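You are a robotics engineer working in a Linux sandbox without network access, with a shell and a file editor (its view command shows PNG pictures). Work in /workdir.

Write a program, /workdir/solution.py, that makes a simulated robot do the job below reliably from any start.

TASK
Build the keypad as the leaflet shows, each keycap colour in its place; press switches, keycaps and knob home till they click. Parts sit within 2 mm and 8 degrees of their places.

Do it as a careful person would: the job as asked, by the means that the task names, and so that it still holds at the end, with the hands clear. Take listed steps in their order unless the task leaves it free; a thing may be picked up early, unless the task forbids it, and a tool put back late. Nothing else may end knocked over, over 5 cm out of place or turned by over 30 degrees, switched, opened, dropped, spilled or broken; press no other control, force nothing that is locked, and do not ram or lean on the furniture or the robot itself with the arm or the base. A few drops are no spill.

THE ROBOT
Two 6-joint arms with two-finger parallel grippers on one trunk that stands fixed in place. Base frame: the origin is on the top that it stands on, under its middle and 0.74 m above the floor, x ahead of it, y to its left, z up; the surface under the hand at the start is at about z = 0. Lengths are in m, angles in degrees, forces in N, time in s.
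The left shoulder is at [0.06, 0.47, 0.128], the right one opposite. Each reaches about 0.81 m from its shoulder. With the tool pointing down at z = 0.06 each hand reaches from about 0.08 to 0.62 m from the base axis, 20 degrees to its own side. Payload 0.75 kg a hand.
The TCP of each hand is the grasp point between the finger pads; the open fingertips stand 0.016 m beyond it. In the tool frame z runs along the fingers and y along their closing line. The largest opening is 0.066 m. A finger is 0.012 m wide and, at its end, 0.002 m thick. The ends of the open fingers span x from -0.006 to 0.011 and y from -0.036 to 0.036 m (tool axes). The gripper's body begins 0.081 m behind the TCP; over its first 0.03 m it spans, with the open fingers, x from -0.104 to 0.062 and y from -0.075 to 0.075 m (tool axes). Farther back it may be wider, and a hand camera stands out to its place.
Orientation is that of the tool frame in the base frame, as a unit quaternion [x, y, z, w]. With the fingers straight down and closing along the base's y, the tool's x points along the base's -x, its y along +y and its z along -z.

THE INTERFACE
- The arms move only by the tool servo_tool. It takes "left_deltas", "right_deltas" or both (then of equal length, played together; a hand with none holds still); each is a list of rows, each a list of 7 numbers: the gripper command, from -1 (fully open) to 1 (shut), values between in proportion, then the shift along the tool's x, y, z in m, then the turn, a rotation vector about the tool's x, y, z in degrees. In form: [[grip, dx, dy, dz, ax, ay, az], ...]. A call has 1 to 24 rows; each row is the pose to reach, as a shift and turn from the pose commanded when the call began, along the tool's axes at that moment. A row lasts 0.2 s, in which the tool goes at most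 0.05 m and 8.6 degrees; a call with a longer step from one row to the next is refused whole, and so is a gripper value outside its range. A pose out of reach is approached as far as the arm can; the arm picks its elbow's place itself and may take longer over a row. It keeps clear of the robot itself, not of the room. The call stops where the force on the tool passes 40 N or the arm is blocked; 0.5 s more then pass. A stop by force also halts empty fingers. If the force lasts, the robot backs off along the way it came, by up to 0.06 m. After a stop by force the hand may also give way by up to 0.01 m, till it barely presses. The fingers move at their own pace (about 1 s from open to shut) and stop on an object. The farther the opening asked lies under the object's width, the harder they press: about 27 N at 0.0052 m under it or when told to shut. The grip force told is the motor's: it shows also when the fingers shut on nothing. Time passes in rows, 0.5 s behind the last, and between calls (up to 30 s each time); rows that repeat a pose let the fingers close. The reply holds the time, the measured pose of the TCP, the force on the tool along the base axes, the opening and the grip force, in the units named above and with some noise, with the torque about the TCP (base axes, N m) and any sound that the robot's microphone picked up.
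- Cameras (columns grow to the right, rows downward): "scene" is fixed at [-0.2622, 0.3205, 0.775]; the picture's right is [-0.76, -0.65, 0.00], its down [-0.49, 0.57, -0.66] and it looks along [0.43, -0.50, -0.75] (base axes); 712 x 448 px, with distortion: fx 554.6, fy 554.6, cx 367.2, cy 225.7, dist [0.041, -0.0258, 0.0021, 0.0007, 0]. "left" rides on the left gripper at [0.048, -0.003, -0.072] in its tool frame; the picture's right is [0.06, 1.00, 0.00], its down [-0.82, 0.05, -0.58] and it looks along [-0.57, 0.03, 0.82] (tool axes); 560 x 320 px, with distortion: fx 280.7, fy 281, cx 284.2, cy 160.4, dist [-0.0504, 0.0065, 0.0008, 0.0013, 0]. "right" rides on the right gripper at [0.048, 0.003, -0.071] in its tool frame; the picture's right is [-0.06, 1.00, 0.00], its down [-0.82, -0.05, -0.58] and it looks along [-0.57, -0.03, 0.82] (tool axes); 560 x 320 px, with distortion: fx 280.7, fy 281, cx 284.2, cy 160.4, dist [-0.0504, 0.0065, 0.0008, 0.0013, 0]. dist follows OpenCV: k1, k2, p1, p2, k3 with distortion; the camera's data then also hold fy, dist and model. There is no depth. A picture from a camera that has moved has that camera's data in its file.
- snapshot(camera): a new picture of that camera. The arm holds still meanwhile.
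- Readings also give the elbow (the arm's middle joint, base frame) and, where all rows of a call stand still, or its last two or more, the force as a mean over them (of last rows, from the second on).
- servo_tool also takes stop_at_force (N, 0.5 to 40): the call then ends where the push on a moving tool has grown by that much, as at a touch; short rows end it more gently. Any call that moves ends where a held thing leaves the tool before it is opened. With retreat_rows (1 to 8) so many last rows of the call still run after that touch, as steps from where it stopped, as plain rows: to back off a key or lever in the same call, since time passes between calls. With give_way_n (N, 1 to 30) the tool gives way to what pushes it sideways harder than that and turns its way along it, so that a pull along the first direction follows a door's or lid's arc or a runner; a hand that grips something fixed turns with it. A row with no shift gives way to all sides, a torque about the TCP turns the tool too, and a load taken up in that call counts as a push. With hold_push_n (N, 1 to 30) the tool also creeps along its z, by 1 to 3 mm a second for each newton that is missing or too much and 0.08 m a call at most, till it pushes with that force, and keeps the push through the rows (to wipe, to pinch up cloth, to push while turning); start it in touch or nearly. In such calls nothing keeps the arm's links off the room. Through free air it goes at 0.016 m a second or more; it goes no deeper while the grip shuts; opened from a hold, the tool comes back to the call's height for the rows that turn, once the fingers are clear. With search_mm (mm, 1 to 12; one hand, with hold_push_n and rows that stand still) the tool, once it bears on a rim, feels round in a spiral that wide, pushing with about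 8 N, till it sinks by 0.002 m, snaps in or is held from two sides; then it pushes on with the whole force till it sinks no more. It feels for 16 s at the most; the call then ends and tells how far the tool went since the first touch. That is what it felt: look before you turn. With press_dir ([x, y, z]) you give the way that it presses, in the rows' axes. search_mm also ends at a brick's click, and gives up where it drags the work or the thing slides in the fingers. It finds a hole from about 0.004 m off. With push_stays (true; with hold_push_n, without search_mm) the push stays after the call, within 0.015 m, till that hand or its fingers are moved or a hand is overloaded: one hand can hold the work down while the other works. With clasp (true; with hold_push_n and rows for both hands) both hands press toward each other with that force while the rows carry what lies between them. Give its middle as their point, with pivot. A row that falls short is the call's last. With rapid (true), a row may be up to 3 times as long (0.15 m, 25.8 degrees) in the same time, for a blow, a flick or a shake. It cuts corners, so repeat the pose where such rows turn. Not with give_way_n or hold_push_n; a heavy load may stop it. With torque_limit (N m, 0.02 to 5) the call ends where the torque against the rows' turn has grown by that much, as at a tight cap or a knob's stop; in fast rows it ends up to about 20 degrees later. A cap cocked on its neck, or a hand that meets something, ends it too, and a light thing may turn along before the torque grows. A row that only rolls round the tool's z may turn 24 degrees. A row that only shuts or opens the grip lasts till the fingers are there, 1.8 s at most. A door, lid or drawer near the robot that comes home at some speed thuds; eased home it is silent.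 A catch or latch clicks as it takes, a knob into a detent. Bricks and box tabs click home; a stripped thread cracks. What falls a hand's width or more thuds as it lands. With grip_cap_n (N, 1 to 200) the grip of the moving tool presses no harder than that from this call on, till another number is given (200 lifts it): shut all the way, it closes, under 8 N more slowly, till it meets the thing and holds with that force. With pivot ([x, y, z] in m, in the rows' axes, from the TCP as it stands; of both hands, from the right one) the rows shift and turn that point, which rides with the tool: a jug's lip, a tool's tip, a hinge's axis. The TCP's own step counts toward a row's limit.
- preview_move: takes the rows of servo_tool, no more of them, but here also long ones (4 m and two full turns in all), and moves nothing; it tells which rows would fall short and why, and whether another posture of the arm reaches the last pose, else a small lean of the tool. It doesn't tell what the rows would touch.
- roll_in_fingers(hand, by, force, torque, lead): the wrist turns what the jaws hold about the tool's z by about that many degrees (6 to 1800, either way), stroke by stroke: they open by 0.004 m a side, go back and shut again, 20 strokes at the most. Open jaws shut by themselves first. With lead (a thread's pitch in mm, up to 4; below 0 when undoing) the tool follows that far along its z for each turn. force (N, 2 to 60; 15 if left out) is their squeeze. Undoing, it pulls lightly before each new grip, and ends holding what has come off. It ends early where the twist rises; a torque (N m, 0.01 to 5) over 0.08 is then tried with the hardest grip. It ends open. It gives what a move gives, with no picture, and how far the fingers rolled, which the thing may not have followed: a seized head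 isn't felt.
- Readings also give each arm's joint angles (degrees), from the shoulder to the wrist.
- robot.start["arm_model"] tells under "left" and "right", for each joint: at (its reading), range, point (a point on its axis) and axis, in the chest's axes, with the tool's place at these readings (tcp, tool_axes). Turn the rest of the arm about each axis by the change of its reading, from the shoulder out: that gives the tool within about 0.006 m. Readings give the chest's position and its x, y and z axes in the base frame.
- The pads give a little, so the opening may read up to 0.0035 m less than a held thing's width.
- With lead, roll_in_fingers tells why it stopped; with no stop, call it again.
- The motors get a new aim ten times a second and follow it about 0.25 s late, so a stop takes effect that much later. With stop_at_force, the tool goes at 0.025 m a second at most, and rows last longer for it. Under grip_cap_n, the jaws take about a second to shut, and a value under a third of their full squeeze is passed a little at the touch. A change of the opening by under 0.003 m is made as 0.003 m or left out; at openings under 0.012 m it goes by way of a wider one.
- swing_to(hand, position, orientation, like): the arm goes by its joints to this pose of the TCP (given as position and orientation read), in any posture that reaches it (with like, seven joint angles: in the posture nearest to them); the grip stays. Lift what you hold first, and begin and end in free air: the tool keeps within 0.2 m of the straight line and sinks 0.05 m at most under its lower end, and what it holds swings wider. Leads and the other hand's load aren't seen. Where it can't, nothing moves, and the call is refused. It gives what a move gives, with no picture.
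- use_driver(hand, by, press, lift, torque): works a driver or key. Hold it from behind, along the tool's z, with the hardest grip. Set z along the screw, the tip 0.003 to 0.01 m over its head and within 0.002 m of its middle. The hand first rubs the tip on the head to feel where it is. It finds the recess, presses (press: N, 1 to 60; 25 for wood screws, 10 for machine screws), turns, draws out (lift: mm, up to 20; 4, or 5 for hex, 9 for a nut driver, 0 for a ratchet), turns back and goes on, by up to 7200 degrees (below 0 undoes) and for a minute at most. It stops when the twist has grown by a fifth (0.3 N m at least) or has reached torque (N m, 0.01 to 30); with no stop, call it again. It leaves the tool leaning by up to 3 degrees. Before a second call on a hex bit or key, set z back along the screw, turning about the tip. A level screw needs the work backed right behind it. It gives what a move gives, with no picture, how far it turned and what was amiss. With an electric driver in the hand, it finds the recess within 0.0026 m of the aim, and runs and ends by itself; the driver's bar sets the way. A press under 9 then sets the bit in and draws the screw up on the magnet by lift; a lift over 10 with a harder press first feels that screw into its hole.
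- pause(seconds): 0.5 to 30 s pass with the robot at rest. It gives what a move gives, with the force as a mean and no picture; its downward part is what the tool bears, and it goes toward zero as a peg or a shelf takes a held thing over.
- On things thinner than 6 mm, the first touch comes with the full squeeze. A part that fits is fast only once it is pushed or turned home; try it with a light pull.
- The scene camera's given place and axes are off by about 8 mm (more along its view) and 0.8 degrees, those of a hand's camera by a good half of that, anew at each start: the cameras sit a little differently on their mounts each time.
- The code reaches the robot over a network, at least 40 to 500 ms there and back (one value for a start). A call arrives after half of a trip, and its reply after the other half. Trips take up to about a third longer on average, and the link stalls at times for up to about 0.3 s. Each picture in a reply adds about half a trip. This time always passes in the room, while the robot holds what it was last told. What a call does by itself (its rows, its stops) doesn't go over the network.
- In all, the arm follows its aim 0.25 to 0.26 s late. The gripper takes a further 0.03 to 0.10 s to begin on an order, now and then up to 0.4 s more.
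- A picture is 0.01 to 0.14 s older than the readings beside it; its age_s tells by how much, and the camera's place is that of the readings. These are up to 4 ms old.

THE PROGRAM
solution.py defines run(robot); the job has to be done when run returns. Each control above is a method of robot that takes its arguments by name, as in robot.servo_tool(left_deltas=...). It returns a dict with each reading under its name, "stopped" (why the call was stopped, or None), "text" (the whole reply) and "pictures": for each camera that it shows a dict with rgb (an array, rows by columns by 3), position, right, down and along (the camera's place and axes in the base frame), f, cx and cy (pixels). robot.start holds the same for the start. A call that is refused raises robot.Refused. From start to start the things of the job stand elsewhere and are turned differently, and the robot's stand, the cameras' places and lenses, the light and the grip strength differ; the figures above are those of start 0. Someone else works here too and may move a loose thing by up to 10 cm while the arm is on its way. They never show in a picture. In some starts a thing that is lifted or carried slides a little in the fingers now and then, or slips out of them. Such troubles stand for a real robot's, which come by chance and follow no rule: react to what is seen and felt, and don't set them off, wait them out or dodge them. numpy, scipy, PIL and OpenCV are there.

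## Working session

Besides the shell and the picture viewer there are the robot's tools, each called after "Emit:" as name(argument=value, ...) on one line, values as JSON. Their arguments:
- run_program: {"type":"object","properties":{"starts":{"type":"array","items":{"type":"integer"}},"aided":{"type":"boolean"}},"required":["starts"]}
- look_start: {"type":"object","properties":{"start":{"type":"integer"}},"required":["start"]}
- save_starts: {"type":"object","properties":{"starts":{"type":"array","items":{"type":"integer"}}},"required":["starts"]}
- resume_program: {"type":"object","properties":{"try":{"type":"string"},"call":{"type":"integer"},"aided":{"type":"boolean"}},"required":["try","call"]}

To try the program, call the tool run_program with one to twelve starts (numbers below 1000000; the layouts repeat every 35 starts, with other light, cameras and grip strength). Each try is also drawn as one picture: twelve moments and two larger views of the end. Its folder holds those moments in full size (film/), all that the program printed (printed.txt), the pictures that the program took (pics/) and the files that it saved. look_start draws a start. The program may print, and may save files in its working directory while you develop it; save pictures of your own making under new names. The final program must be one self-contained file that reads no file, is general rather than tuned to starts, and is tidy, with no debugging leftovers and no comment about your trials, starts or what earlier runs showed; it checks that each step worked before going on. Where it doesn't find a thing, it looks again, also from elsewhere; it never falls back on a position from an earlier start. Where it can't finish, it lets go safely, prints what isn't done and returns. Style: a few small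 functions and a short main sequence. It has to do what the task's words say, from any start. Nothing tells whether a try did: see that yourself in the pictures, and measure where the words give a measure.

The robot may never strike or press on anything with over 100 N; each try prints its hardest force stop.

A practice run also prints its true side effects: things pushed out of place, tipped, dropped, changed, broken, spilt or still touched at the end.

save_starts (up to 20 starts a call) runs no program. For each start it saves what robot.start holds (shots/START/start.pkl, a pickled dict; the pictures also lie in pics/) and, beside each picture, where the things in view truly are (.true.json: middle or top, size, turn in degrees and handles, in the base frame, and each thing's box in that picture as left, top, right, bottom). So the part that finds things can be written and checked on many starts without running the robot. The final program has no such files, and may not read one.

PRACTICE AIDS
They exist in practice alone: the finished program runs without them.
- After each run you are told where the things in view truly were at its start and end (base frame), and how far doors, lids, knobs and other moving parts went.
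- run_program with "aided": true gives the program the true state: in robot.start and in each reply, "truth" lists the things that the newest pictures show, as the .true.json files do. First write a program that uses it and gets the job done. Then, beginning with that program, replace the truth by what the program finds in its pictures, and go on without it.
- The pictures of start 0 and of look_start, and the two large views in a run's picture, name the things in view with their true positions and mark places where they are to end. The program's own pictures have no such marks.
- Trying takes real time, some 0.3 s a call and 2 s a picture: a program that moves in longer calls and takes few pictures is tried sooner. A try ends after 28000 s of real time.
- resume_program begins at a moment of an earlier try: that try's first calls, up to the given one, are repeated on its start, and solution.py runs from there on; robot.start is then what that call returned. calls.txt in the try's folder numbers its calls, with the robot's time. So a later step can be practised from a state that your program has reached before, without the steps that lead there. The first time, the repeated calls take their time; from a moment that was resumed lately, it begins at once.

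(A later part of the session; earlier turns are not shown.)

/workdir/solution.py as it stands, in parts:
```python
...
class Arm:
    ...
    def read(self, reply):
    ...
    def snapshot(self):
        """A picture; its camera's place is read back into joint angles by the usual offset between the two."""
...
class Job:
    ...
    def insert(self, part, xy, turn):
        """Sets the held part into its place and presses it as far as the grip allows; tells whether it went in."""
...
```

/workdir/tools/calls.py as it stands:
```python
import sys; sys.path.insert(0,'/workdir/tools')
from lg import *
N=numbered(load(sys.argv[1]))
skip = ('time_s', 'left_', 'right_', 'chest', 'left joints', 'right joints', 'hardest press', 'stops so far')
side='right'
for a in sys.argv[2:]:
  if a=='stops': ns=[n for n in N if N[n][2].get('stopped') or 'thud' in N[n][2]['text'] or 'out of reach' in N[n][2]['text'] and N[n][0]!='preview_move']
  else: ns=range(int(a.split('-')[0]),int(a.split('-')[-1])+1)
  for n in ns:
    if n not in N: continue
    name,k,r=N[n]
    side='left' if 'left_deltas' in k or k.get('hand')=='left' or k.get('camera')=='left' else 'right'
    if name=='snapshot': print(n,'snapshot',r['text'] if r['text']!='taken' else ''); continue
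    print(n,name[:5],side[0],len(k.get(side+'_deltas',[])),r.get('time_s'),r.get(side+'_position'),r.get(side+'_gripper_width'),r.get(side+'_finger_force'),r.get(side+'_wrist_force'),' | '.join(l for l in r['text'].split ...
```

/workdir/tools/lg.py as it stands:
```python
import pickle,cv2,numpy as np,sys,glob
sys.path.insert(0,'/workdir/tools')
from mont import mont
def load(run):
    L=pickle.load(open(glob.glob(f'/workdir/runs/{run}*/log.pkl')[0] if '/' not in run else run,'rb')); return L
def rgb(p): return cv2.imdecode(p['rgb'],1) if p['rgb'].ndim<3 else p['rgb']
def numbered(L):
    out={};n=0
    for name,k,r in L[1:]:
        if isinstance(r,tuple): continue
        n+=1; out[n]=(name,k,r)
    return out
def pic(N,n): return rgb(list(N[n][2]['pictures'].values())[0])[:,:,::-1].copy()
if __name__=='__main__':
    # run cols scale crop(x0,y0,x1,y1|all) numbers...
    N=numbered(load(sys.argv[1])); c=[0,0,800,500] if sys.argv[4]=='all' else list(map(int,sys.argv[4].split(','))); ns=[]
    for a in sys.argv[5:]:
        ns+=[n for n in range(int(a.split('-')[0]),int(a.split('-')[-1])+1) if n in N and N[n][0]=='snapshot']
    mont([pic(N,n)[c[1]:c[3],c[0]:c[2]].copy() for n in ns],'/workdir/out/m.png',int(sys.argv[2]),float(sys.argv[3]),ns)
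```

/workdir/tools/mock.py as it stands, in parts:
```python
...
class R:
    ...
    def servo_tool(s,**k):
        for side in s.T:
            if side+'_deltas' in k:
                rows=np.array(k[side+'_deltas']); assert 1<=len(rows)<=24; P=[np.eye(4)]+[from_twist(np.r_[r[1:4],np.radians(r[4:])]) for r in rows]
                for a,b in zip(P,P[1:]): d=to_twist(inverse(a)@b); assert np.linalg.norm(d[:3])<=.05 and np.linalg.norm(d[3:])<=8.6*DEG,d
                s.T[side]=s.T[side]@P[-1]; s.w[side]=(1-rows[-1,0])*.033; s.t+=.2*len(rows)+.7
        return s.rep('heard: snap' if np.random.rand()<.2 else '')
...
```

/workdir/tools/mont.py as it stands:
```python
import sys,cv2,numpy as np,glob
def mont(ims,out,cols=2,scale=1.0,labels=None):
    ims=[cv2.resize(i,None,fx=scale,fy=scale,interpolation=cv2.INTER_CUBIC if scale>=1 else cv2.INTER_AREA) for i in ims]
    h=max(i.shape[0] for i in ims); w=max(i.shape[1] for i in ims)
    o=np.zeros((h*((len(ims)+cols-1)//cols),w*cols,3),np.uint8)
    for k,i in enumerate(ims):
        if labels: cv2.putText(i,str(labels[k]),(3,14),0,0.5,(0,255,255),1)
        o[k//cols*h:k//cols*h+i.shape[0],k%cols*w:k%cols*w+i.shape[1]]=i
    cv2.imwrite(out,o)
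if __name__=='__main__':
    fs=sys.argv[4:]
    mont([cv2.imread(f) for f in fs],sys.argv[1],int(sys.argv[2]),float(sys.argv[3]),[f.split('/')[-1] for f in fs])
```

View /workdir/runs/020_start5/film.png

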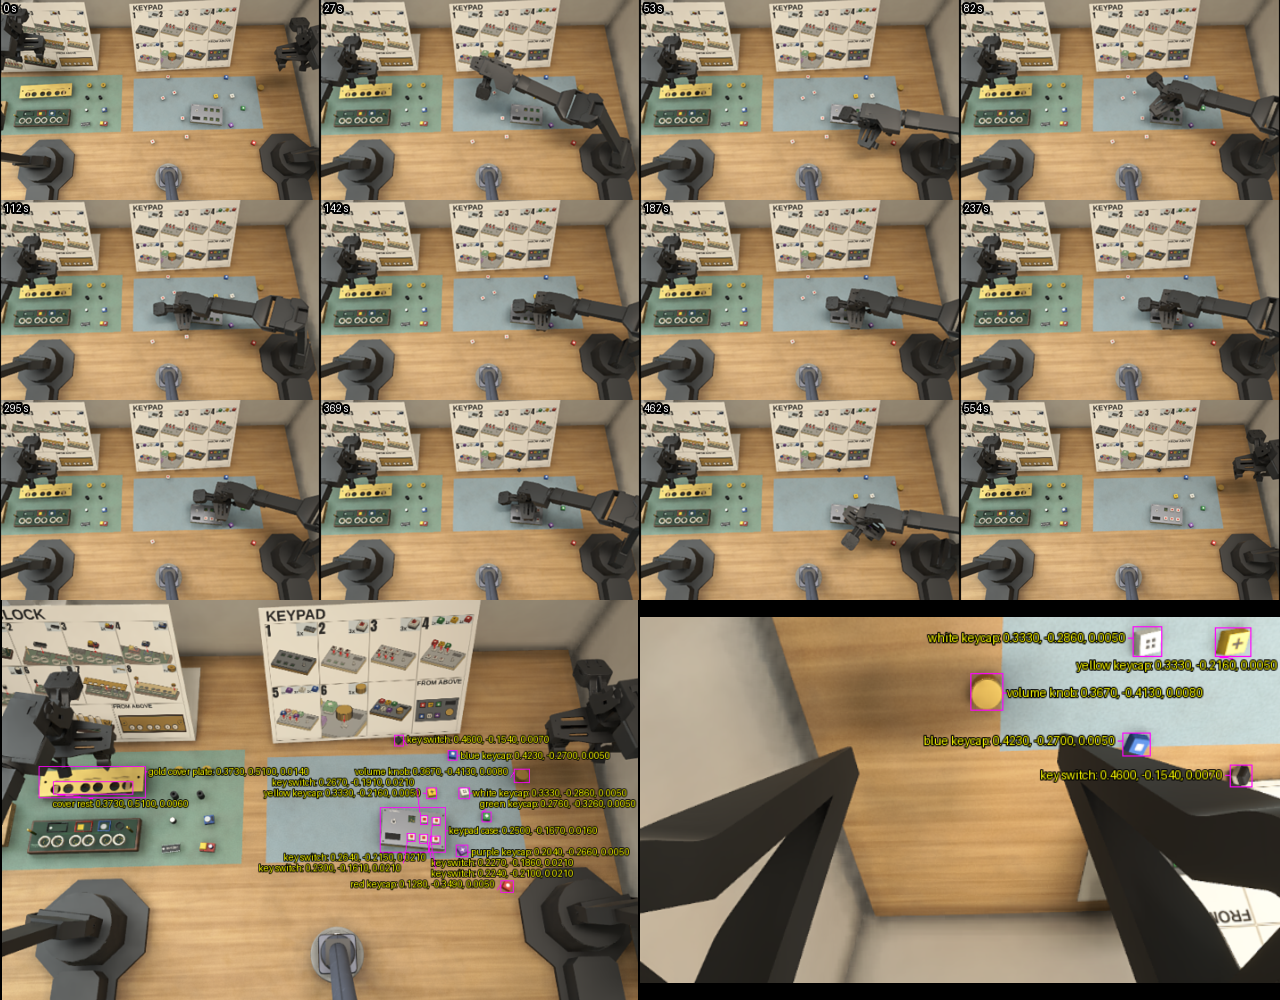

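```bash
cd /workdir && awk '$1>=42 && $1<=62' runs/020_start29/printed.txt; python tools/calls.py 020_start29 47-60; head -5 runs/020_start5/calls.txt; sed -n 174,180p runs/020_start5/calls.txt | cut -c1-200
python - <<'E'
import sys; sys.path.insert(0,'tools')
from lg import *
N=numbered(load('020_start5'))
rows=[[round(x,6) for x in r] for r in N[177][1]['right_deltas']]
print(np.array(rows).round(3))
open('solution.py','w').write(f'''
ROWS={rows}
def run(robot):
    r=robot.servo_tool(right_deltas=ROWS)
    print(r['text'])
    robot.pause(seconds=1)
    robot.snapshot(camera='scene')
''')
E
```

```text
  42   87.9 PLAN switch right -22.00 1.38 None 0.00
  45   96.2 confirm 0.95 [-0.35  0.18 -0.1 ] switch
  47   98.6 confirm 0.95 [-0.05  0.01  0.11] switch
  49  103.5 line [-0.25  1.09  0.26]
  50  104.7 grasp [-0.22  0.87 -1.05] rpy [-0.2  -0.18 -0.18] 14.70
  52  106.3 hold 0.90 [-0.08 -0.11  0.54] rpy [ 0.01 -0.04 -0.06] 14.70
  56  115.5 BLOCKED
  56  115.5 PLAN switch right -22.04 0.81 None None
  60  122.1 LOST switch
  60  122.1 PLAN switch right -22.00 1.62 None 0.00
  62  127.7 confirm 0.95 [-0.51 -0.96 -1.22] switch
47 snapshot 
48 servo r 7 101.4 [0.294, -0.0758, 0.0236] 0.027 0.1 [-2.6, -3.8, 4.3] 
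49 servo r 6 103.5 [0.2936, -0.0742, 0.0191] 0.027 0.0 [5.6, 9.5, 0.6] 
50 servo r 1 104.7 [0.2936, -0.0742, 0.0191] 0.0147 24.2 [-1.9, -3.3, -0.7] 
51 servo r 4 106.3 [0.2929, -0.0745, 0.0372] 0.0147 23.7 [0.4, -0.1, -6.3] 
52 snapshot 
53 servo r 17 109.1 [0.2236, -0.1129, 0.091] 0.0 19.0 [-1.5, -2.9, -1.4] stopped in row 5 (right hand): the held thing left the tool; the commanded pose is now the measured one
54 servo r 4 110.7 [0.2237, -0.1122, 0.1475] 0.0 18.7 [0.7, 1.3, -7.1] 
55 swing r 0 111.8 [0.2238, -0.1119, 0.1486] 0.0 19.3 [-0.1, -1.0, -2.6] 
56 servo r 18 115.5 [0.093, -0.2512, 0.136] 0.0 19.1 [-0.3, -5.5, -4.4] the right upper arm leant on something, up to 42 N | stopped in row 15 (right hand): the arm was blocked (upper arm on something outside); the commanded pose is now the measured one
57 servo r 3 116.9 [0.0929, -0.2506, 0.1374] 0.0 19.2 [-1.4, -1.0, -5.1] the right upper arm leant on something, up to 4 N
58 swing r 0 117.9 [0.0931, -0.2508, 0.1366] 0.0 18.9 [3.5, 2.8, 4.1] 
59 servo r 16 122.1 [0.0842, -0.261, 0.0604] 0.0 19.2 [2.6, 3.6, -0.6] 
60 snapshot 
1 1.3 s servo_tool
2 2.4 s swing_to
3 4.7 s servo_tool
4 6.4 s servo_tool
5 6.8 s snapshot
174 323.9 s servo_tool
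175 325.6 s servo_tool
176 326.0 s snapshot
177 330.6 s servo_tool
178 332.5 s servo_tool
179 333.6 s swing_to
180 338.9 s servo_tool
[[ 1.00000e+00  7.00000e-03 -2.00000e-03 -2.90000e-02 -1.40000e-02
   1.76000e-01 -2.94000e-01]
 [ 1.00000e+00  1.00000e-03 -7.00000e-03 -2.50000e-02  2.41000e-01
  -6.64000e-01 -6.93800e+00]
 [ 1.00000e+00 -4.00000e-03 -1.20000e-02 -2.70000e-02  4.12000e-01
  -1.24000e+00 -1.33660e+01]
 [ 1.00000e+00 -8.00000e-03 -1.60000e-02 -2.80000e-02  6.46000e-01
  -1.80200e+00 -1.98000e+01]
 [ 1.00000e+00 -1.40000e-02 -2.00000e-02 -3.00000e-02  9.44000e-01
  -2.34800e+00 -2.62380e+01]
 [ 1.00000e+00 -1.90000e-02 -2.50000e-02 -3.10000e-02  1.30600e+00
  -2.87300e+00 -3.26810e+01]
 [ 1.00000e+00 -2.40000e-02 -2.90000e-02 -3.20000e-02  1.73200e+00
  -3.37400e+00 -3.91280e+01]
 [ 1.00000e+00 -3.00000e-02 -3.40000e-02 -3.40000e-02  2.22100e+00
  -3.84800e+00 -4.55790e+01]
 [ 1.00000e+00 -3.60000e-02 -3.80000e-02 -3.50000e-02  2.77400e+00
  -4.28900e+00 -5.20330e+01]
 [ 1.00000e+00 -4.20000e-02 -4.30000e-02 -3.60000e-02  3.39000e+00
  -4.69400e+00 -5.84900e+01]
 [ 1.00000e+00 -4.80000e-02 -4.70000e-02 -3.70000e-02  4.06900e+00
  -5.05900e+00 -6.49500e+01]
 [ 1.00000e+00 -5.50000e-02 -5.20000e-02 -3.90000e-02  4.81200e+00
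  -5.38000e+00 -7.14110e+01]
 [ 1.00000e+00 -6.20000e-02 -5.70000e-02 -4.00000e-02  5.61800e+00
  -5.65200e+00 -7.78730e+01]
 [ 1.00000e+00 -6.90000e-02 -6.10000e-02 -4.10000e-02  6.48800e+00
  -5.87000e+00 -8.43360e+01]
 [ 1.00000e+00 -7.60000e-02 -6.60000e-02 -4.20000e-02  7.42100e+00
  -6.02900e+00 -9.07990e+01]
 [ 1.00000e+00 -8.30000e-02 -7.10000e-02 -4.30000e-02  8.41700e+00
  -6.12300e+00 -9.72610e+01]
 [ 1.00000e+00 -9.00000e-02 -7.50000e-02 -4.40000e-02  9.47700e+00
  -6.14600e+00 -1.03720e+02]
 [ 1.00000e+00 -9.80000e-02 -8.00000e-02 -4.50000e-02  1.06000e+01
  -6.09300e+00 -1.10177e+02]
 [ 1.00000e+00 -1.06000e-01 -8.50000e-02 -4.50000e-02  1.17870e+01
  -5.95700e+00 -1.16631e+02]
 [ 1.00000e+00 -1.14000e-01 -8.90000e-02 -4.60000e-02  1.30370e+01
  -5.72900e+00 -1.23079e+02]
 [ 1.00000e+00 -1.22000e-01 -9.40000e-02 -4.70000e-02  1.43510e+01
  -5.40300e+00 -1.29520e+02]
 [ 1.00000e+00 -1.30000e-01 -9.90000e-02 -4.80000e-02  1.57280e+01
  -4.96900e+00 -1.35953e+02]
 [ 1.00000e+00 -1.39000e-01 -1.04000e-01 -4.80000e-02  1.71680e+01
  -4.41800e+00 -1.42377e+02]
 [ 1.00000e+00 -1.48000e-01 -1.08000e-01 -4.90000e-02  1.86720e+01
  -3.73900e+00 -1.48788e+02]]
```

Emit:
resume_program(try="020_start5", call=176)

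```text
start 5: the program ran to its end; ended at 333 s after 3 calls; force stops 0; side effects: none; picture: runs/021_start5/film.png
truly, at the start (base frame, m): keypad case middle [0.25, -0.167, 0.016], turned 83.0 degrees; key switch middle [0.329, 0.013, 0.008], turned 25.0 degrees; red keycap middle [0.128, -0.349, 0.005], turned 148.0 degrees; key switch middle [0.158, -0.079, 0.008], turned -89.0 degrees; yellow keycap middle [0.333, -0.216, 0.005], turned 8.0 degrees; key switch middle [0.142, 0.059, 0.008], turned 22.0 degrees; green keycap middle [0.276, -0.326, 0.005], turned -9.0 degrees; key switch middle [0.429, -0.012, 0.008], turned -11.0 degrees; blue keycap middle [0.423, -0.27, 0.005], turned -100.0 degrees; key switch middle [0.353, -0.037, 0.008], turned -152.0 degrees; white keycap middle [0.333, -0.286, 0.005], turned -78.0 degrees; key switch middle [0.237, -0.067, 0.008], turned -178.0 degrees; purple keycap middle [0.204, -0.266, 0.005], turned -153.0 degrees; volume knob middle [0.367, -0.413, 0.008], turned 144.0 degrees; clock leaflet middle [0.567, 0.51, 0.133], turned -90.0 degrees; gold cover plate middle [0.373, 0.51, 0.014], turned -88.0 degrees
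truly, at the end (base frame, m): keypad case middle [0.25, -0.167, 0.016], turned 83.0 degrees; key switch middle [0.264, -0.215, 0.021], turned 83.0 degrees; red keycap middle [0.128, -0.349, 0.005], turned 148.0 degrees; key switch middle [0.227, -0.186, 0.021], turned -97.0 degrees; yellow keycap middle [0.333, -0.216, 0.005], turned 8.0 degrees; key switch middle [0.142, 0.059, 0.008], turned 22.0 degrees; green keycap middle [0.276, -0.326, 0.005], turned -9.0 degrees; key switch middle [0.365, -0.23, 0.008], turned 35.0 degrees; key switch middle [0.23, -0.161, 0.021], turned -97.0 degrees; white keycap middle [0.333, -0.286, 0.005], turned -78.0 degrees; key switch middle [0.224, -0.21, 0.021], turned 173.0 degrees; purple keycap middle [0.204, -0.266, 0.005], turned -153.0 degrees; keypad leaflet middle [0.563, -0.079, 0.133], turned -88.0 degrees; gold cover plate middle [0.373, 0.51, 0.014], turned -88.0 degrees; cover rest middle [0.373, 0.51, 0.006], turned -90.0 degrees; clock base middle [0.253, 0.51, 0.024], turned -90.0 degrees
time_s: 330.5
left_position: [0.3265, 0.4388, 0.2006]
left_orientation: [-0.001, 1.0, -0.002, 0.004]
left_wrist_force: [0.6, 0.3, -0.4]
left_torque: [0.02, 0.02, 0.04]
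left_gripper_width: 0.0661
left_finger_force: 0.1
left_joint angles: [6.5, -17.2, 0.0, 113.3, 0.3, 83.4, 6.5]
left_elbow: [0.028, 0.4741, 0.4319]
right_position: [0.3509, -0.079, 0.0839]
right_orientation: [0.125, 0.991, 0.037, -0.028]
right_wrist_force: [-2.5, -2.6, -1.1]
right_torque: [0.13, -0.02, 0.0]
right_gripper_width: 0.0
right_finger_force: 22.9
right_joint angles: [51.3, 27.7, 0.0, 78.4, 5.2, 72.1, 64.1]
right_elbow: [0.1801, -0.3201, 0.3661]
right joints allow a turn about the tool's z of: [110.0, -240.0]
chest position: [0.0001, -0.0, 0.1279]
chest axes: [[1.0, 0.0, 0.0], [0.0, 1.0, 0.0], [0.0, 0.0, 1.0]]
heard: thud
stopped in row 15 (right hand): the held thing left the tool; the commanded pose is now the measured one
```

```bash
cd /workdir && python - <<'E'
s=open('solution.py').read()
s=s.replace("robot.servo_tool(right_deltas=ROWS)","robot.servo_tool(right_deltas=ROWS, grip_cap_n=4)").replace("print(r['text'])","print(r['stopped'], 'thud' in r['text'], r['right_position'], r['right_gripper_width'], r['right_finger_force'])").replace("robot.snapshot(camera='scene')","robot.snapshot(camera='right')")
open('solution.py','w').write(s)
E
tail -6 solution.py
```

```text
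ROWS=[[1.0, 0.007141, -0.00153, -0.028755, -0.014369, 0.175933, -0.293569], [1.0, 0.001105, -0.007346, -0.025385, 0.24103, -0.66357, -6.938265], [1.0, -0.00358, -0.011607, -0.026852, 0.411628, -1.239722, -13.366308], [1.0, -0.008475, -0.015921, -0.028289, 0.646116, -1.802422, -19.799711], [1.0, -0.013577, -0.020285, -0.029695, 0.944385, -2.348168, -26.238096], [1.0, -0.018886, -0.024695, -0.031069, 1.306342, -2.873388, -32.681075], [1.0, -0.0244, -0.029148, -0.032408, 1.731908, -3.374425, -39.12824], [1.0, -0.030118, -0.033641, -0.033713, 2.221018, -3.847515, -45.579166], [1.0, -0.036038, -0.038171, -0.034981, 2.773617, -4.288772, -52.033403], [1.0, -0.042157, -0.042734, -0.036212, 3.389664, -4.694163, -58.490474], [1.0, -0.048476, -0.047326, -0.037405, 4.069126, -5.059487, -64.949865], [1.0, -0.054991, -0.051946, -0.038558, 4.811984, -5.380349, -71.411028], [1.0, -0.0617, -0.056589, -0.039669, 5.618226, -5.652131, -77.873364], [1.0, -0.068602, -0.061252, -0.040739, 6.487847, -5.869962, -84.336225], [1.0, -0.075694, -0.065932, -0.041767, 7.420852, -6.028678, -90.798896], [1.0, -0.082974, -0.070626, -0.04275, 8.41725, -6.122788, -97.260594], [1.0, -0.09044, -0.075331, -0.043688, 9.477056, -6.146426, -103.720446], [1.0, -0.098089, -0.080043, -0.044581, 10.600285, -6.093297, -110.177482], [1.0, -0.105918, -0.08476, -0.045427, 11.786952, -5.956619, -116.630612], [1.0, -0.113925, -0.089477, -0.046226, 13.03707, -5.729057, -123.078611], [1.0, -0.122108, -0.094193, -0.046976, 14.350645, -5.402639, -129.520088], [1.0, -0.130463, -0.098904, -0.047677, 15.72767, -4.968667, -135.953457], [1.0, -0.138987, -0.103607, -0.048328, 17.16812, -4.417609, -142.376902], [1.0, -0.147678, -0.108298, -0.048928, 18.671946, -3.738971, -148.788332]]
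def run(robot):
    r=robot.servo_tool(right_deltas=ROWS, grip_cap_n=4)
    print(r['stopped'], 'thud' in r['text'], r['right_position'], r['right_gripper_width'], r['right_finger_force'])
    robot.pause(seconds=1)
    robot.snapshot(camera='right')
```

Emit:
resume_program(try="020_start5", call=176)

```text
start 5: the program ran to its end; ended at 334 s after 3 calls; force stops 0; side effects: kp switch3 is still touched; picture: runs/022_start5/film.png
truly, at the start (base frame, m): keypad case middle [0.25, -0.167, 0.016], turned 83.0 degrees; key switch middle [0.329, 0.013, 0.008], turned 25.0 degrees; red keycap middle [0.128, -0.349, 0.005], turned 148.0 degrees; key switch middle [0.158, -0.079, 0.008], turned -89.0 degrees; yellow keycap middle [0.333, -0.216, 0.005], turned 8.0 degrees; key switch middle [0.142, 0.059, 0.008], turned 22.0 degrees; green keycap middle [0.276, -0.326, 0.005], turned -9.0 degrees; key switch middle [0.429, -0.012, 0.008], turned -11.0 degrees; blue keycap middle [0.423, -0.27, 0.005], turned -100.0 degrees; key switch middle [0.353, -0.037, 0.008], turned -152.0 degrees; white keycap middle [0.333, -0.286, 0.005], turned -78.0 degrees; key switch middle [0.237, -0.067, 0.008], turned -178.0 degrees; purple keycap middle [0.204, -0.266, 0.005], turned -153.0 degrees; volume knob middle [0.367, -0.413, 0.008], turned 144.0 degrees; clock leaflet middle [0.567, 0.51, 0.133], turned -90.0 degrees; gold cover plate middle [0.373, 0.51, 0.014], turned -88.0 degrees
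truly, at the end (base frame, m): keypad case middle [0.25, -0.167, 0.016], turned 83.0 degrees; key switch middle [0.264, -0.215, 0.021], turned 83.0 degrees; red keycap middle [0.128, -0.349, 0.005], turned 148.0 degrees; key switch middle [0.227, -0.186, 0.021], turned -97.0 degrees; yellow keycap middle [0.333, -0.216, 0.005], turned 8.0 degrees; key switch middle [0.142, 0.059, 0.008], turned 22.0 degrees; green keycap middle [0.276, -0.326, 0.005], turned -9.0 degrees; key switch middle [0.296, -0.148, 0.061], turned 139.0 degrees; blue keycap middle [0.423, -0.27, 0.005], turned -100.0 degrees; key switch middle [0.23, -0.161, 0.021], turned -97.0 degrees; white keycap middle [0.333, -0.286, 0.005], turned -78.0 degrees; key switch middle [0.224, -0.21, 0.021], turned 173.0 degrees; purple keycap middle [0.204, -0.266, 0.005], turned -153.0 degrees; volume knob middle [0.367, -0.413, 0.008], turned 144.0 degrees; gold cover plate middle [0.373, 0.51, 0.014], turned -88.0 degrees; cover rest middle [0.373, 0.51, 0.006], turned -90.0 degrees
None False [0.2927, -0.1425, 0.0802] 0.0142 5.7
```

```bash
cd /workdir && ls runs/022_start5 runs/022_start5/pics | tail -20 && python - <<'E'
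import sys,glob; sys.path.insert(0,'tools')
from lg import *
N=numbered(load('020_start5'))
a=pic(N,176); b=cv2.imread(sorted(glob.glob('runs/022_start5/pics/*right.png'))[-1])[:,:,::-1]
mont([a[60:180,200:360].copy(),b[60:180,200:360].copy()],'out/m.png',2,4,['before','after'])
E
```

```text
runs/022_start5:
calls.txt
film
film.png
pics
printed.txt
solution.py

runs/022_start5/pics:
212_right.json
212_right.png
215_right.json
215_right.png
```

View /workdir/out/m.png

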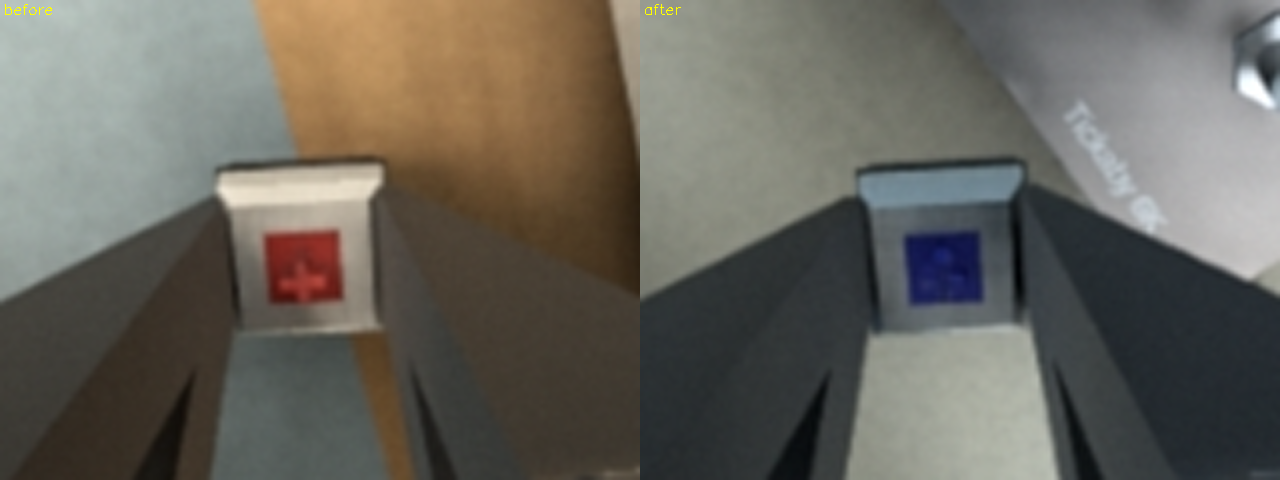

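```bash
cd /workdir && python - <<'E'
import sys; sys.path.insert(0,'tools')
from lg import *
N=numbered(load('020_start29'))
for n in (55,56,57,59,162,163,164,165,166,167):
    r=N[n][2]; print(n,N[n][0],r.get('right_joint angles'),r.get('right_elbow'),r.get('right_position'),r.get('stopped'))
E
awk '$1>=461 && $1<=492' runs/020_start22/printed.txt; awk '$1>=354 && $1<=434' runs/020_start22/printed.txt | grep -v "case\|line"; python tools/lg.py 020_start22 3 0.8 all 461-480
```

```text
55 swing_to [61.1, 17.7, 0.0, 83.1, 8.5, 93.8, 27.4] [0.1308, -0.341, 0.3961] [0.2238, -0.1119, 0.1486] None
56 servo_tool [64.9, -21.2, 0.0, 131.6, 19.0, 75.3, 70.5] [0.037, -0.518, 0.4289] [0.093, -0.2512, 0.136] stopped in row 15 (right hand): the arm was blocked (upper arm on something outside); the commanded pose is now the measured one
57 servo_tool [64.8, -21.2, 0.0, 131.4, 19.2, 75.4, 70.1] [0.037, -0.518, 0.4289] [0.0929, -0.2506, 0.1374] None
59 servo_tool [65.4, -15.8, 0.0, 143.7, 22.6, 58.0, 64.4] [0.05, -0.492, 0.433] [0.0842, -0.261, 0.0604] None
162 servo_tool [66.9, -15.9, 0.0, 143.6, 22.8, 56.3, 64.4] [0.0501, -0.493, 0.4331] [0.0819, -0.2551, 0.0604] None
163 servo_tool [66.6, -21.1, 0.0, 137.7, 21.2, 67.1, 69.7] [0.0389, -0.518, 0.4291] [0.082, -0.2522, 0.1072] stopped in row 4 (right hand): the arm was blocked (upper arm on something outside); the commanded pose is now the measured one
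164 servo_tool [66.5, -21.1, 0.0, 134.4, 21.2, 72.3, 73.5] [0.0389, -0.518, 0.4291] [0.0804, -0.2512, 0.1237] stopped in row 3 (right hand): the arm was blocked (upper arm on something outside); the commanded pose is now the measured one
165 swing_to [66.5, -21.1, 0.0, 134.6, 21.0, 71.9, 72.7] [0.0389, -0.518, 0.4291] [0.0809, -0.2512, 0.1229] None
166 servo_tool [5.9, -12.9, 0.0, 111.0, -3.3, 81.5, 1.1] [0.051, -0.4712, 0.434] [0.3488, -0.4516, 0.1921] None
167 servo_tool [5.9, -16.2, 0.0, 112.6, -3.3, 83.1, 1.1] [0.0339, -0.473, 0.4329] [0.3329, -0.453, 0.1997] None
 461  763.7 PLAN knob right -15.00 1.76 None 0.00
 464  772.0 confirm None None None
 466  774.6 study 0.69 41 [ 0.12 -0.11  0.07 -2.51 -1.18 -1.6  -0.59 -0.58 -0.1 ]
 468  777.4 confirm None None None
 468  777.4 LOST knob
 470  781.0 found knob 0.90 [ 244.47 -484.03]
 472  783.2 PLAN knob right -15.00 1.62 None 0.00
 474  786.8 confirm None None None
 476  789.4 study 0.66 38 [ 0.13 -0.11  0.13 -2.51 -1.21 -1.6  -0.57 -0.58 -0.1 ]
 478  792.1 confirm None None None
 478  792.1 LOST knob
 480  795.6 found knob 0.92 [ 244.2  -484.11]
 482  797.7 PLAN knob right -15.00 1.59 None 0.00
 484  801.4 confirm None None None
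 486  803.9 study 0.72 42 [ 0.13 -0.15  0.16 -2.51 -1.28 -1.6  -0.54 -0.57 -0.11]
 488  806.6 confirm None None None
 488  806.6 LOST knob
 490  810.1 found knob 0.88 [ 244.55 -484.15]
 492  812.3 PLAN knob right -15.00 1.64 None 0.00
 354  597.8 PLAN white keycap right -22.00 4.37 [ 270. -100.    0.] rpy [0. 0. 0.] 25.00
 357  608.0 confirm 0.81 [-1.2   1.1  -0.02] white keycap
 359  610.4 confirm 0.80 [-0.29 -0.16  0.17] white keycap
 362  616.4 grasp [1.2  0.63 0.36] rpy [ 0.25  0.41 -0.3 ] 16.40
 364  618.0 SLID 0.76 [-2.59 -0.23  1.95] rpy [ 0.   -1.41 14.65]
 364  618.0 hold 0.76 [-2.59 -0.23  1.95] rpy [ 0.   -1.41 14.65] 16.40
 366  623.6 hold 0.81 [-2.71 -0.23  1.52] rpy [ 0.14 -1.08 15.11] 16.40
 368  628.5 rest [269.75 -99.94   1.62] rpy [ 0.04 -0.09 90.1 ] [ 4.4 10.5 14.6]
 371  632.6 PLAN white keycap right -8.00 0.80 None 0.00
 373  635.1 confirm 0.95 [-0.02  0.15  1.39] white keycap
 375  637.3 confirm 0.92 [-0.11  0.1  -0.15] white keycap
 378  643.5 grasp [0.07 1.09 0.01] rpy [-0.03  0.21 -0.05] 15.70
 380  645.1 hold 0.96 [-0.66 -0.    0.1 ] rpy [-0.02  0.4   0.8 ] 15.70
 382  649.9 hold 0.82 [-0.65  0.03  0.06] rpy [-0.01  0.56  0.66] 15.40
 384  652.6 hold 0.79 [-0.75  0.04  0.14] rpy [-0.02  0.56  0.65] 15.70
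 388  659.3 hold 0.92 [-0.73  0.03  0.16] rpy [-0.05  0.58  0.65] 15.40
 388  659.3 down [-0.37  0.59 28.59] [ 3.8 10.9 18.1] 0
 389  661.6   push 5 [ -4.8 -12.7  11.8] None
 390  663.2   push 10 [ 1.7 13.9 21.7] None
 392  664.8 hold 0.94 [-0.7   0.01  0.2 ] rpy [-0.1   0.68  0.64] 15.40
 392  664.8 pressed 1 [-0.49  0.24 27.01]
 396  669.6 gap 0.85 [ 0.33 -0.16  1.86 -0.48  0.6   1.33]
 401  680.6   push 5 [ 2.8 11.3 17.7] None
 402  682.2   push 10 [ 1.9 13.  20.6] None
 403  683.8   push 15 [ 1.  15.4 22.2] None
 404  685.5   push 20 [-1.9  6.3 25.1] None
 405  687.1   push 25 [-7.3 -5.3 24.6] None
 406  688.5   push 30 [-1.5 -6.4 -0.1] stopped in row 4 (right hand): the force on the tool passed its limit at 40 N (the readings are from after the stop); the commanded pose is now the measured one
 407  689.7 tapped 0 [-0.84  0.38 -0.99] rpy [ 0.76 -2.44 -1.44]
 411  693.8 gap 0.86 [ 0.28  0.04  1.42 -0.74  0.11  1.27]
 416  706.6   push 5 [ 0.9  3.2 12.9] None
 417  708.3   push 10 [ 0.3  7.7 16.9] None
 418  709.9   push 15 [-3.7 -1.6 16. ] None
 419  711.5   push 20 [ 0.8 16.1 25. ] None
 420  713.1   push 25 [ 1.7 15.8 28.8] None
 421  714.9 tapped 0 [-1.01  1.02  0.3 ] rpy [ 0.76 -2.19 -0.8 ]
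 425  718.9 gap 0.86 [ 0.26  0.11  1.09 -0.52 -0.    1.3 ]
 425  718.9 SEATED white keycap 1
 434  718.9 PLAN purple keycap right -8.00 0.86 None 0.00
```

View /workdir/out/m.png

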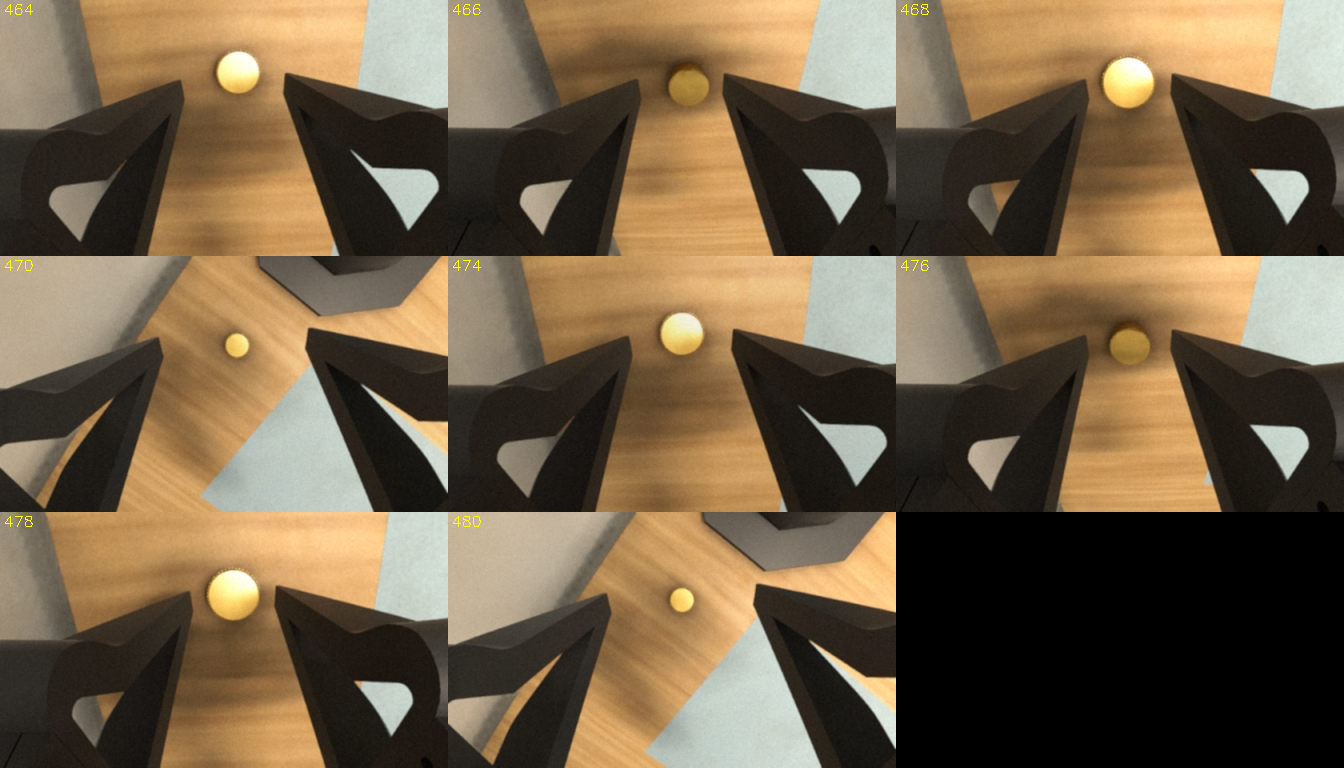

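View /workdir/runs/020_start29/film.png

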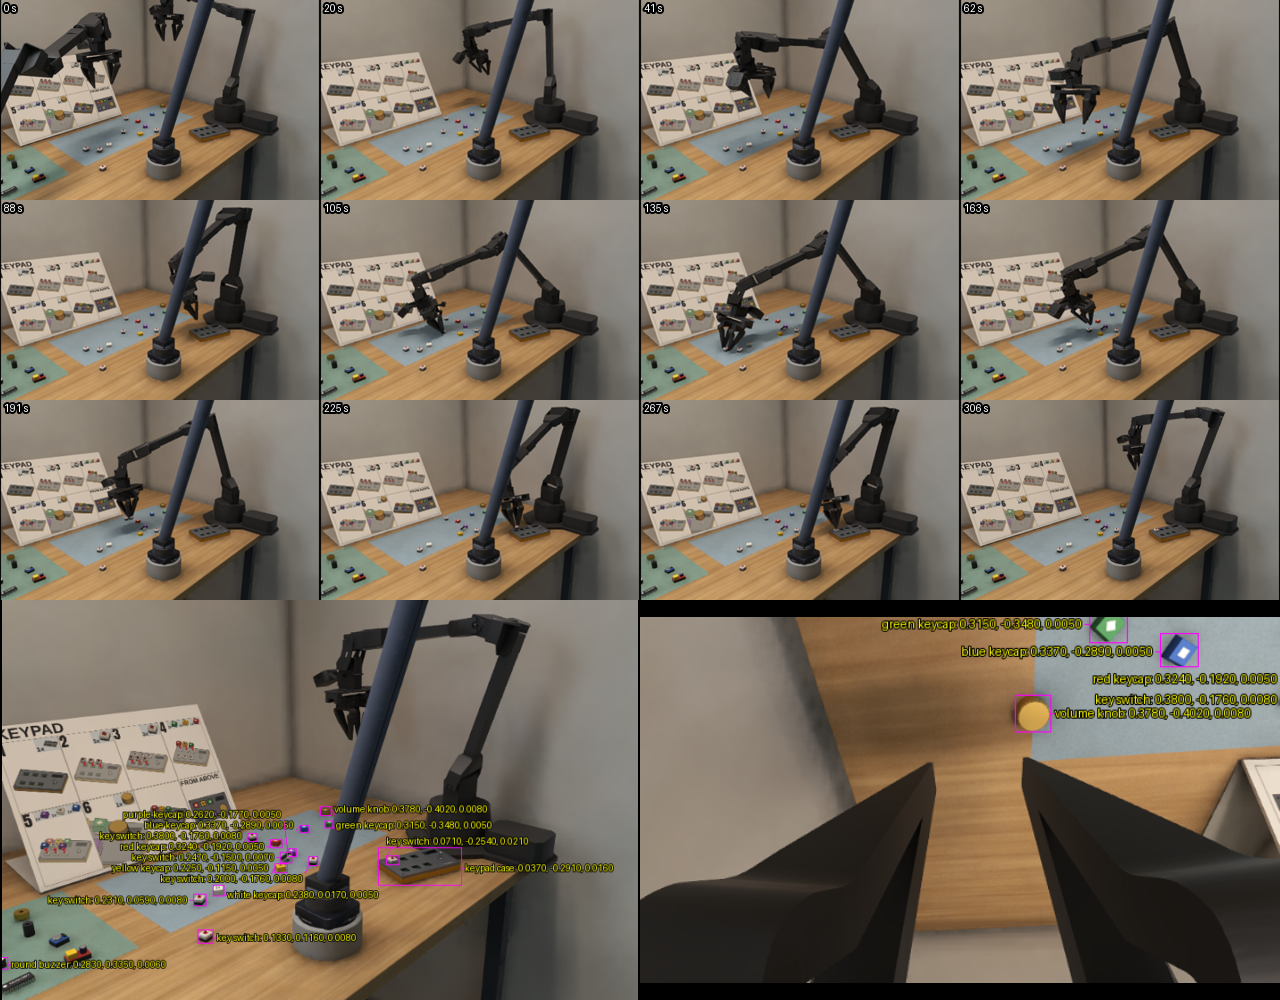

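```bash
cd /workdir && cat tools/replay.py tools/mont.py; for s in 3 7 22; do grep -A40 "PLAN knob" runs/020_start$s/printed.txt | tail -42 | grep "confirm\|hold\|gap\|study" | awk '{printf "%s:%s:%s ", $1,$3,$4}'; echo; done; python - <<'E'
import sys,glob; sys.path.insert(0,'tools')
from lg import *
ims=[];lab=[]
for run,ns in (('020_start22',(468,466,545,556,562)),('020_start3',(488,490,492,499,514)),('020_start7',(462,464,470,478,487))):
    N=numbered(load(run))
    for n in ns:
        while n not in N or N[n][0]!='snapshot': n-=1
        ims.append(pic(N,n)[45:185,210:350].copy()); lab.append(n)
mont(ims,'out/m.png',5,2,lab)
E
```

```text
# python tools/replay.py RUN  : feeds a logged run to solution.py
import sys,os; sys.path.insert(0,'/workdir/tools')
from lg import *
class End(BaseException): pass
class Replay:
    class Refused(Exception): pass
    def __init__(s,L,strict=False): s.L=L; s.start=L[0][2]; s.i=0
    def __getattr__(s,name):
        def call(**k):
            j=s.i+1
            if j>=len(s.L): raise End()
            if s.L[j][0]!=name:
                if name=='servo_tool' and s.i and s.L[s.i][0]=='servo_tool': return dict(s.L[s.i][2],text='')
                while j<len(s.L) and s.L[j][0]!=name: j+=1
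                if j>=len(s.L): raise End()
                if j>s.i+2: print('** replay out of step at',s.i,name)
            s.i=j; r=s.L[j][2]
            if isinstance(r,tuple): raise s.Refused(r[1])
            return dict(r,pictures={n:dict(p,rgb=rgb(p)) for n,p in r.get('pictures',{}).items()})
        return call
if __name__=='__main__':
    L=load(sys.argv[1]); os.makedirs('/workdir/out/replay',exist_ok=True); os.chdir('/workdir/out/replay')
    g={'__name__':'sol'}; exec(compile(open('/workdir/solution.py').read(),'/workdir/solution.py','exec'),g)
    try: g['run'](Replay(L))
    except End: print('end of log')
import sys,cv2,numpy as np,glob
def mont(ims,out,cols=2,scale=1.0,labels=None):
    ims=[cv2.resize(i,None,fx=scale,fy=scale,interpolation=cv2.INTER_CUBIC if scale>=1 else cv2.INTER_AREA) for i in ims]
    h=max(i.shape[0] for i in ims); w=max(i.shape[1] for i in ims)
    o=np.zeros((h*((len(ims)+cols-1)//cols),w*cols,3),np.uint8)
    for k,i in enumerate(ims):
        if labels: cv2.putText(i,str(labels[k]),(3,14),0,0.5,(0,255,255),1)
        o[k//cols*h:k//cols*h+i.shape[0],k%cols*w:k%cols*w+i.shape[1]]=i
    cv2.imwrite(out,o)
if __name__=='__main__':
    fs=sys.argv[4:]
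    mont([cv2.imread(f) for f in fs],sys.argv[1],int(sys.argv[2]),float(sys.argv[3]),[f.split('/')[-1] for f in fs])
487:confirm:None 490:study:0.88 493:confirm:0.60 498:hold:0.71 500:hold:0.81 502:hold:0.97 506:hold:0.97 510:hold:1.00 514:gap:0.94 
461:confirm:0.65 463:confirm:0.68 468:hold:0.79 470:hold:0.85 472:hold:0.75 478:hold:0.63 483:hold:0.75 487:gap:0.86 
504:confirm:None 506:study:0.66 508:confirm:None 514:confirm:None 516:study:0.72 518:confirm:None 524:confirm:None 526:study:0.71 528:confirm:None 534:confirm:None 536:study:0.67 538:confirm:0.60 543:hold:0.70 546:hold:0.79 548:hold:0.76 554:hold:0.76 558:hold:0.66 562:gap:0.72 
```

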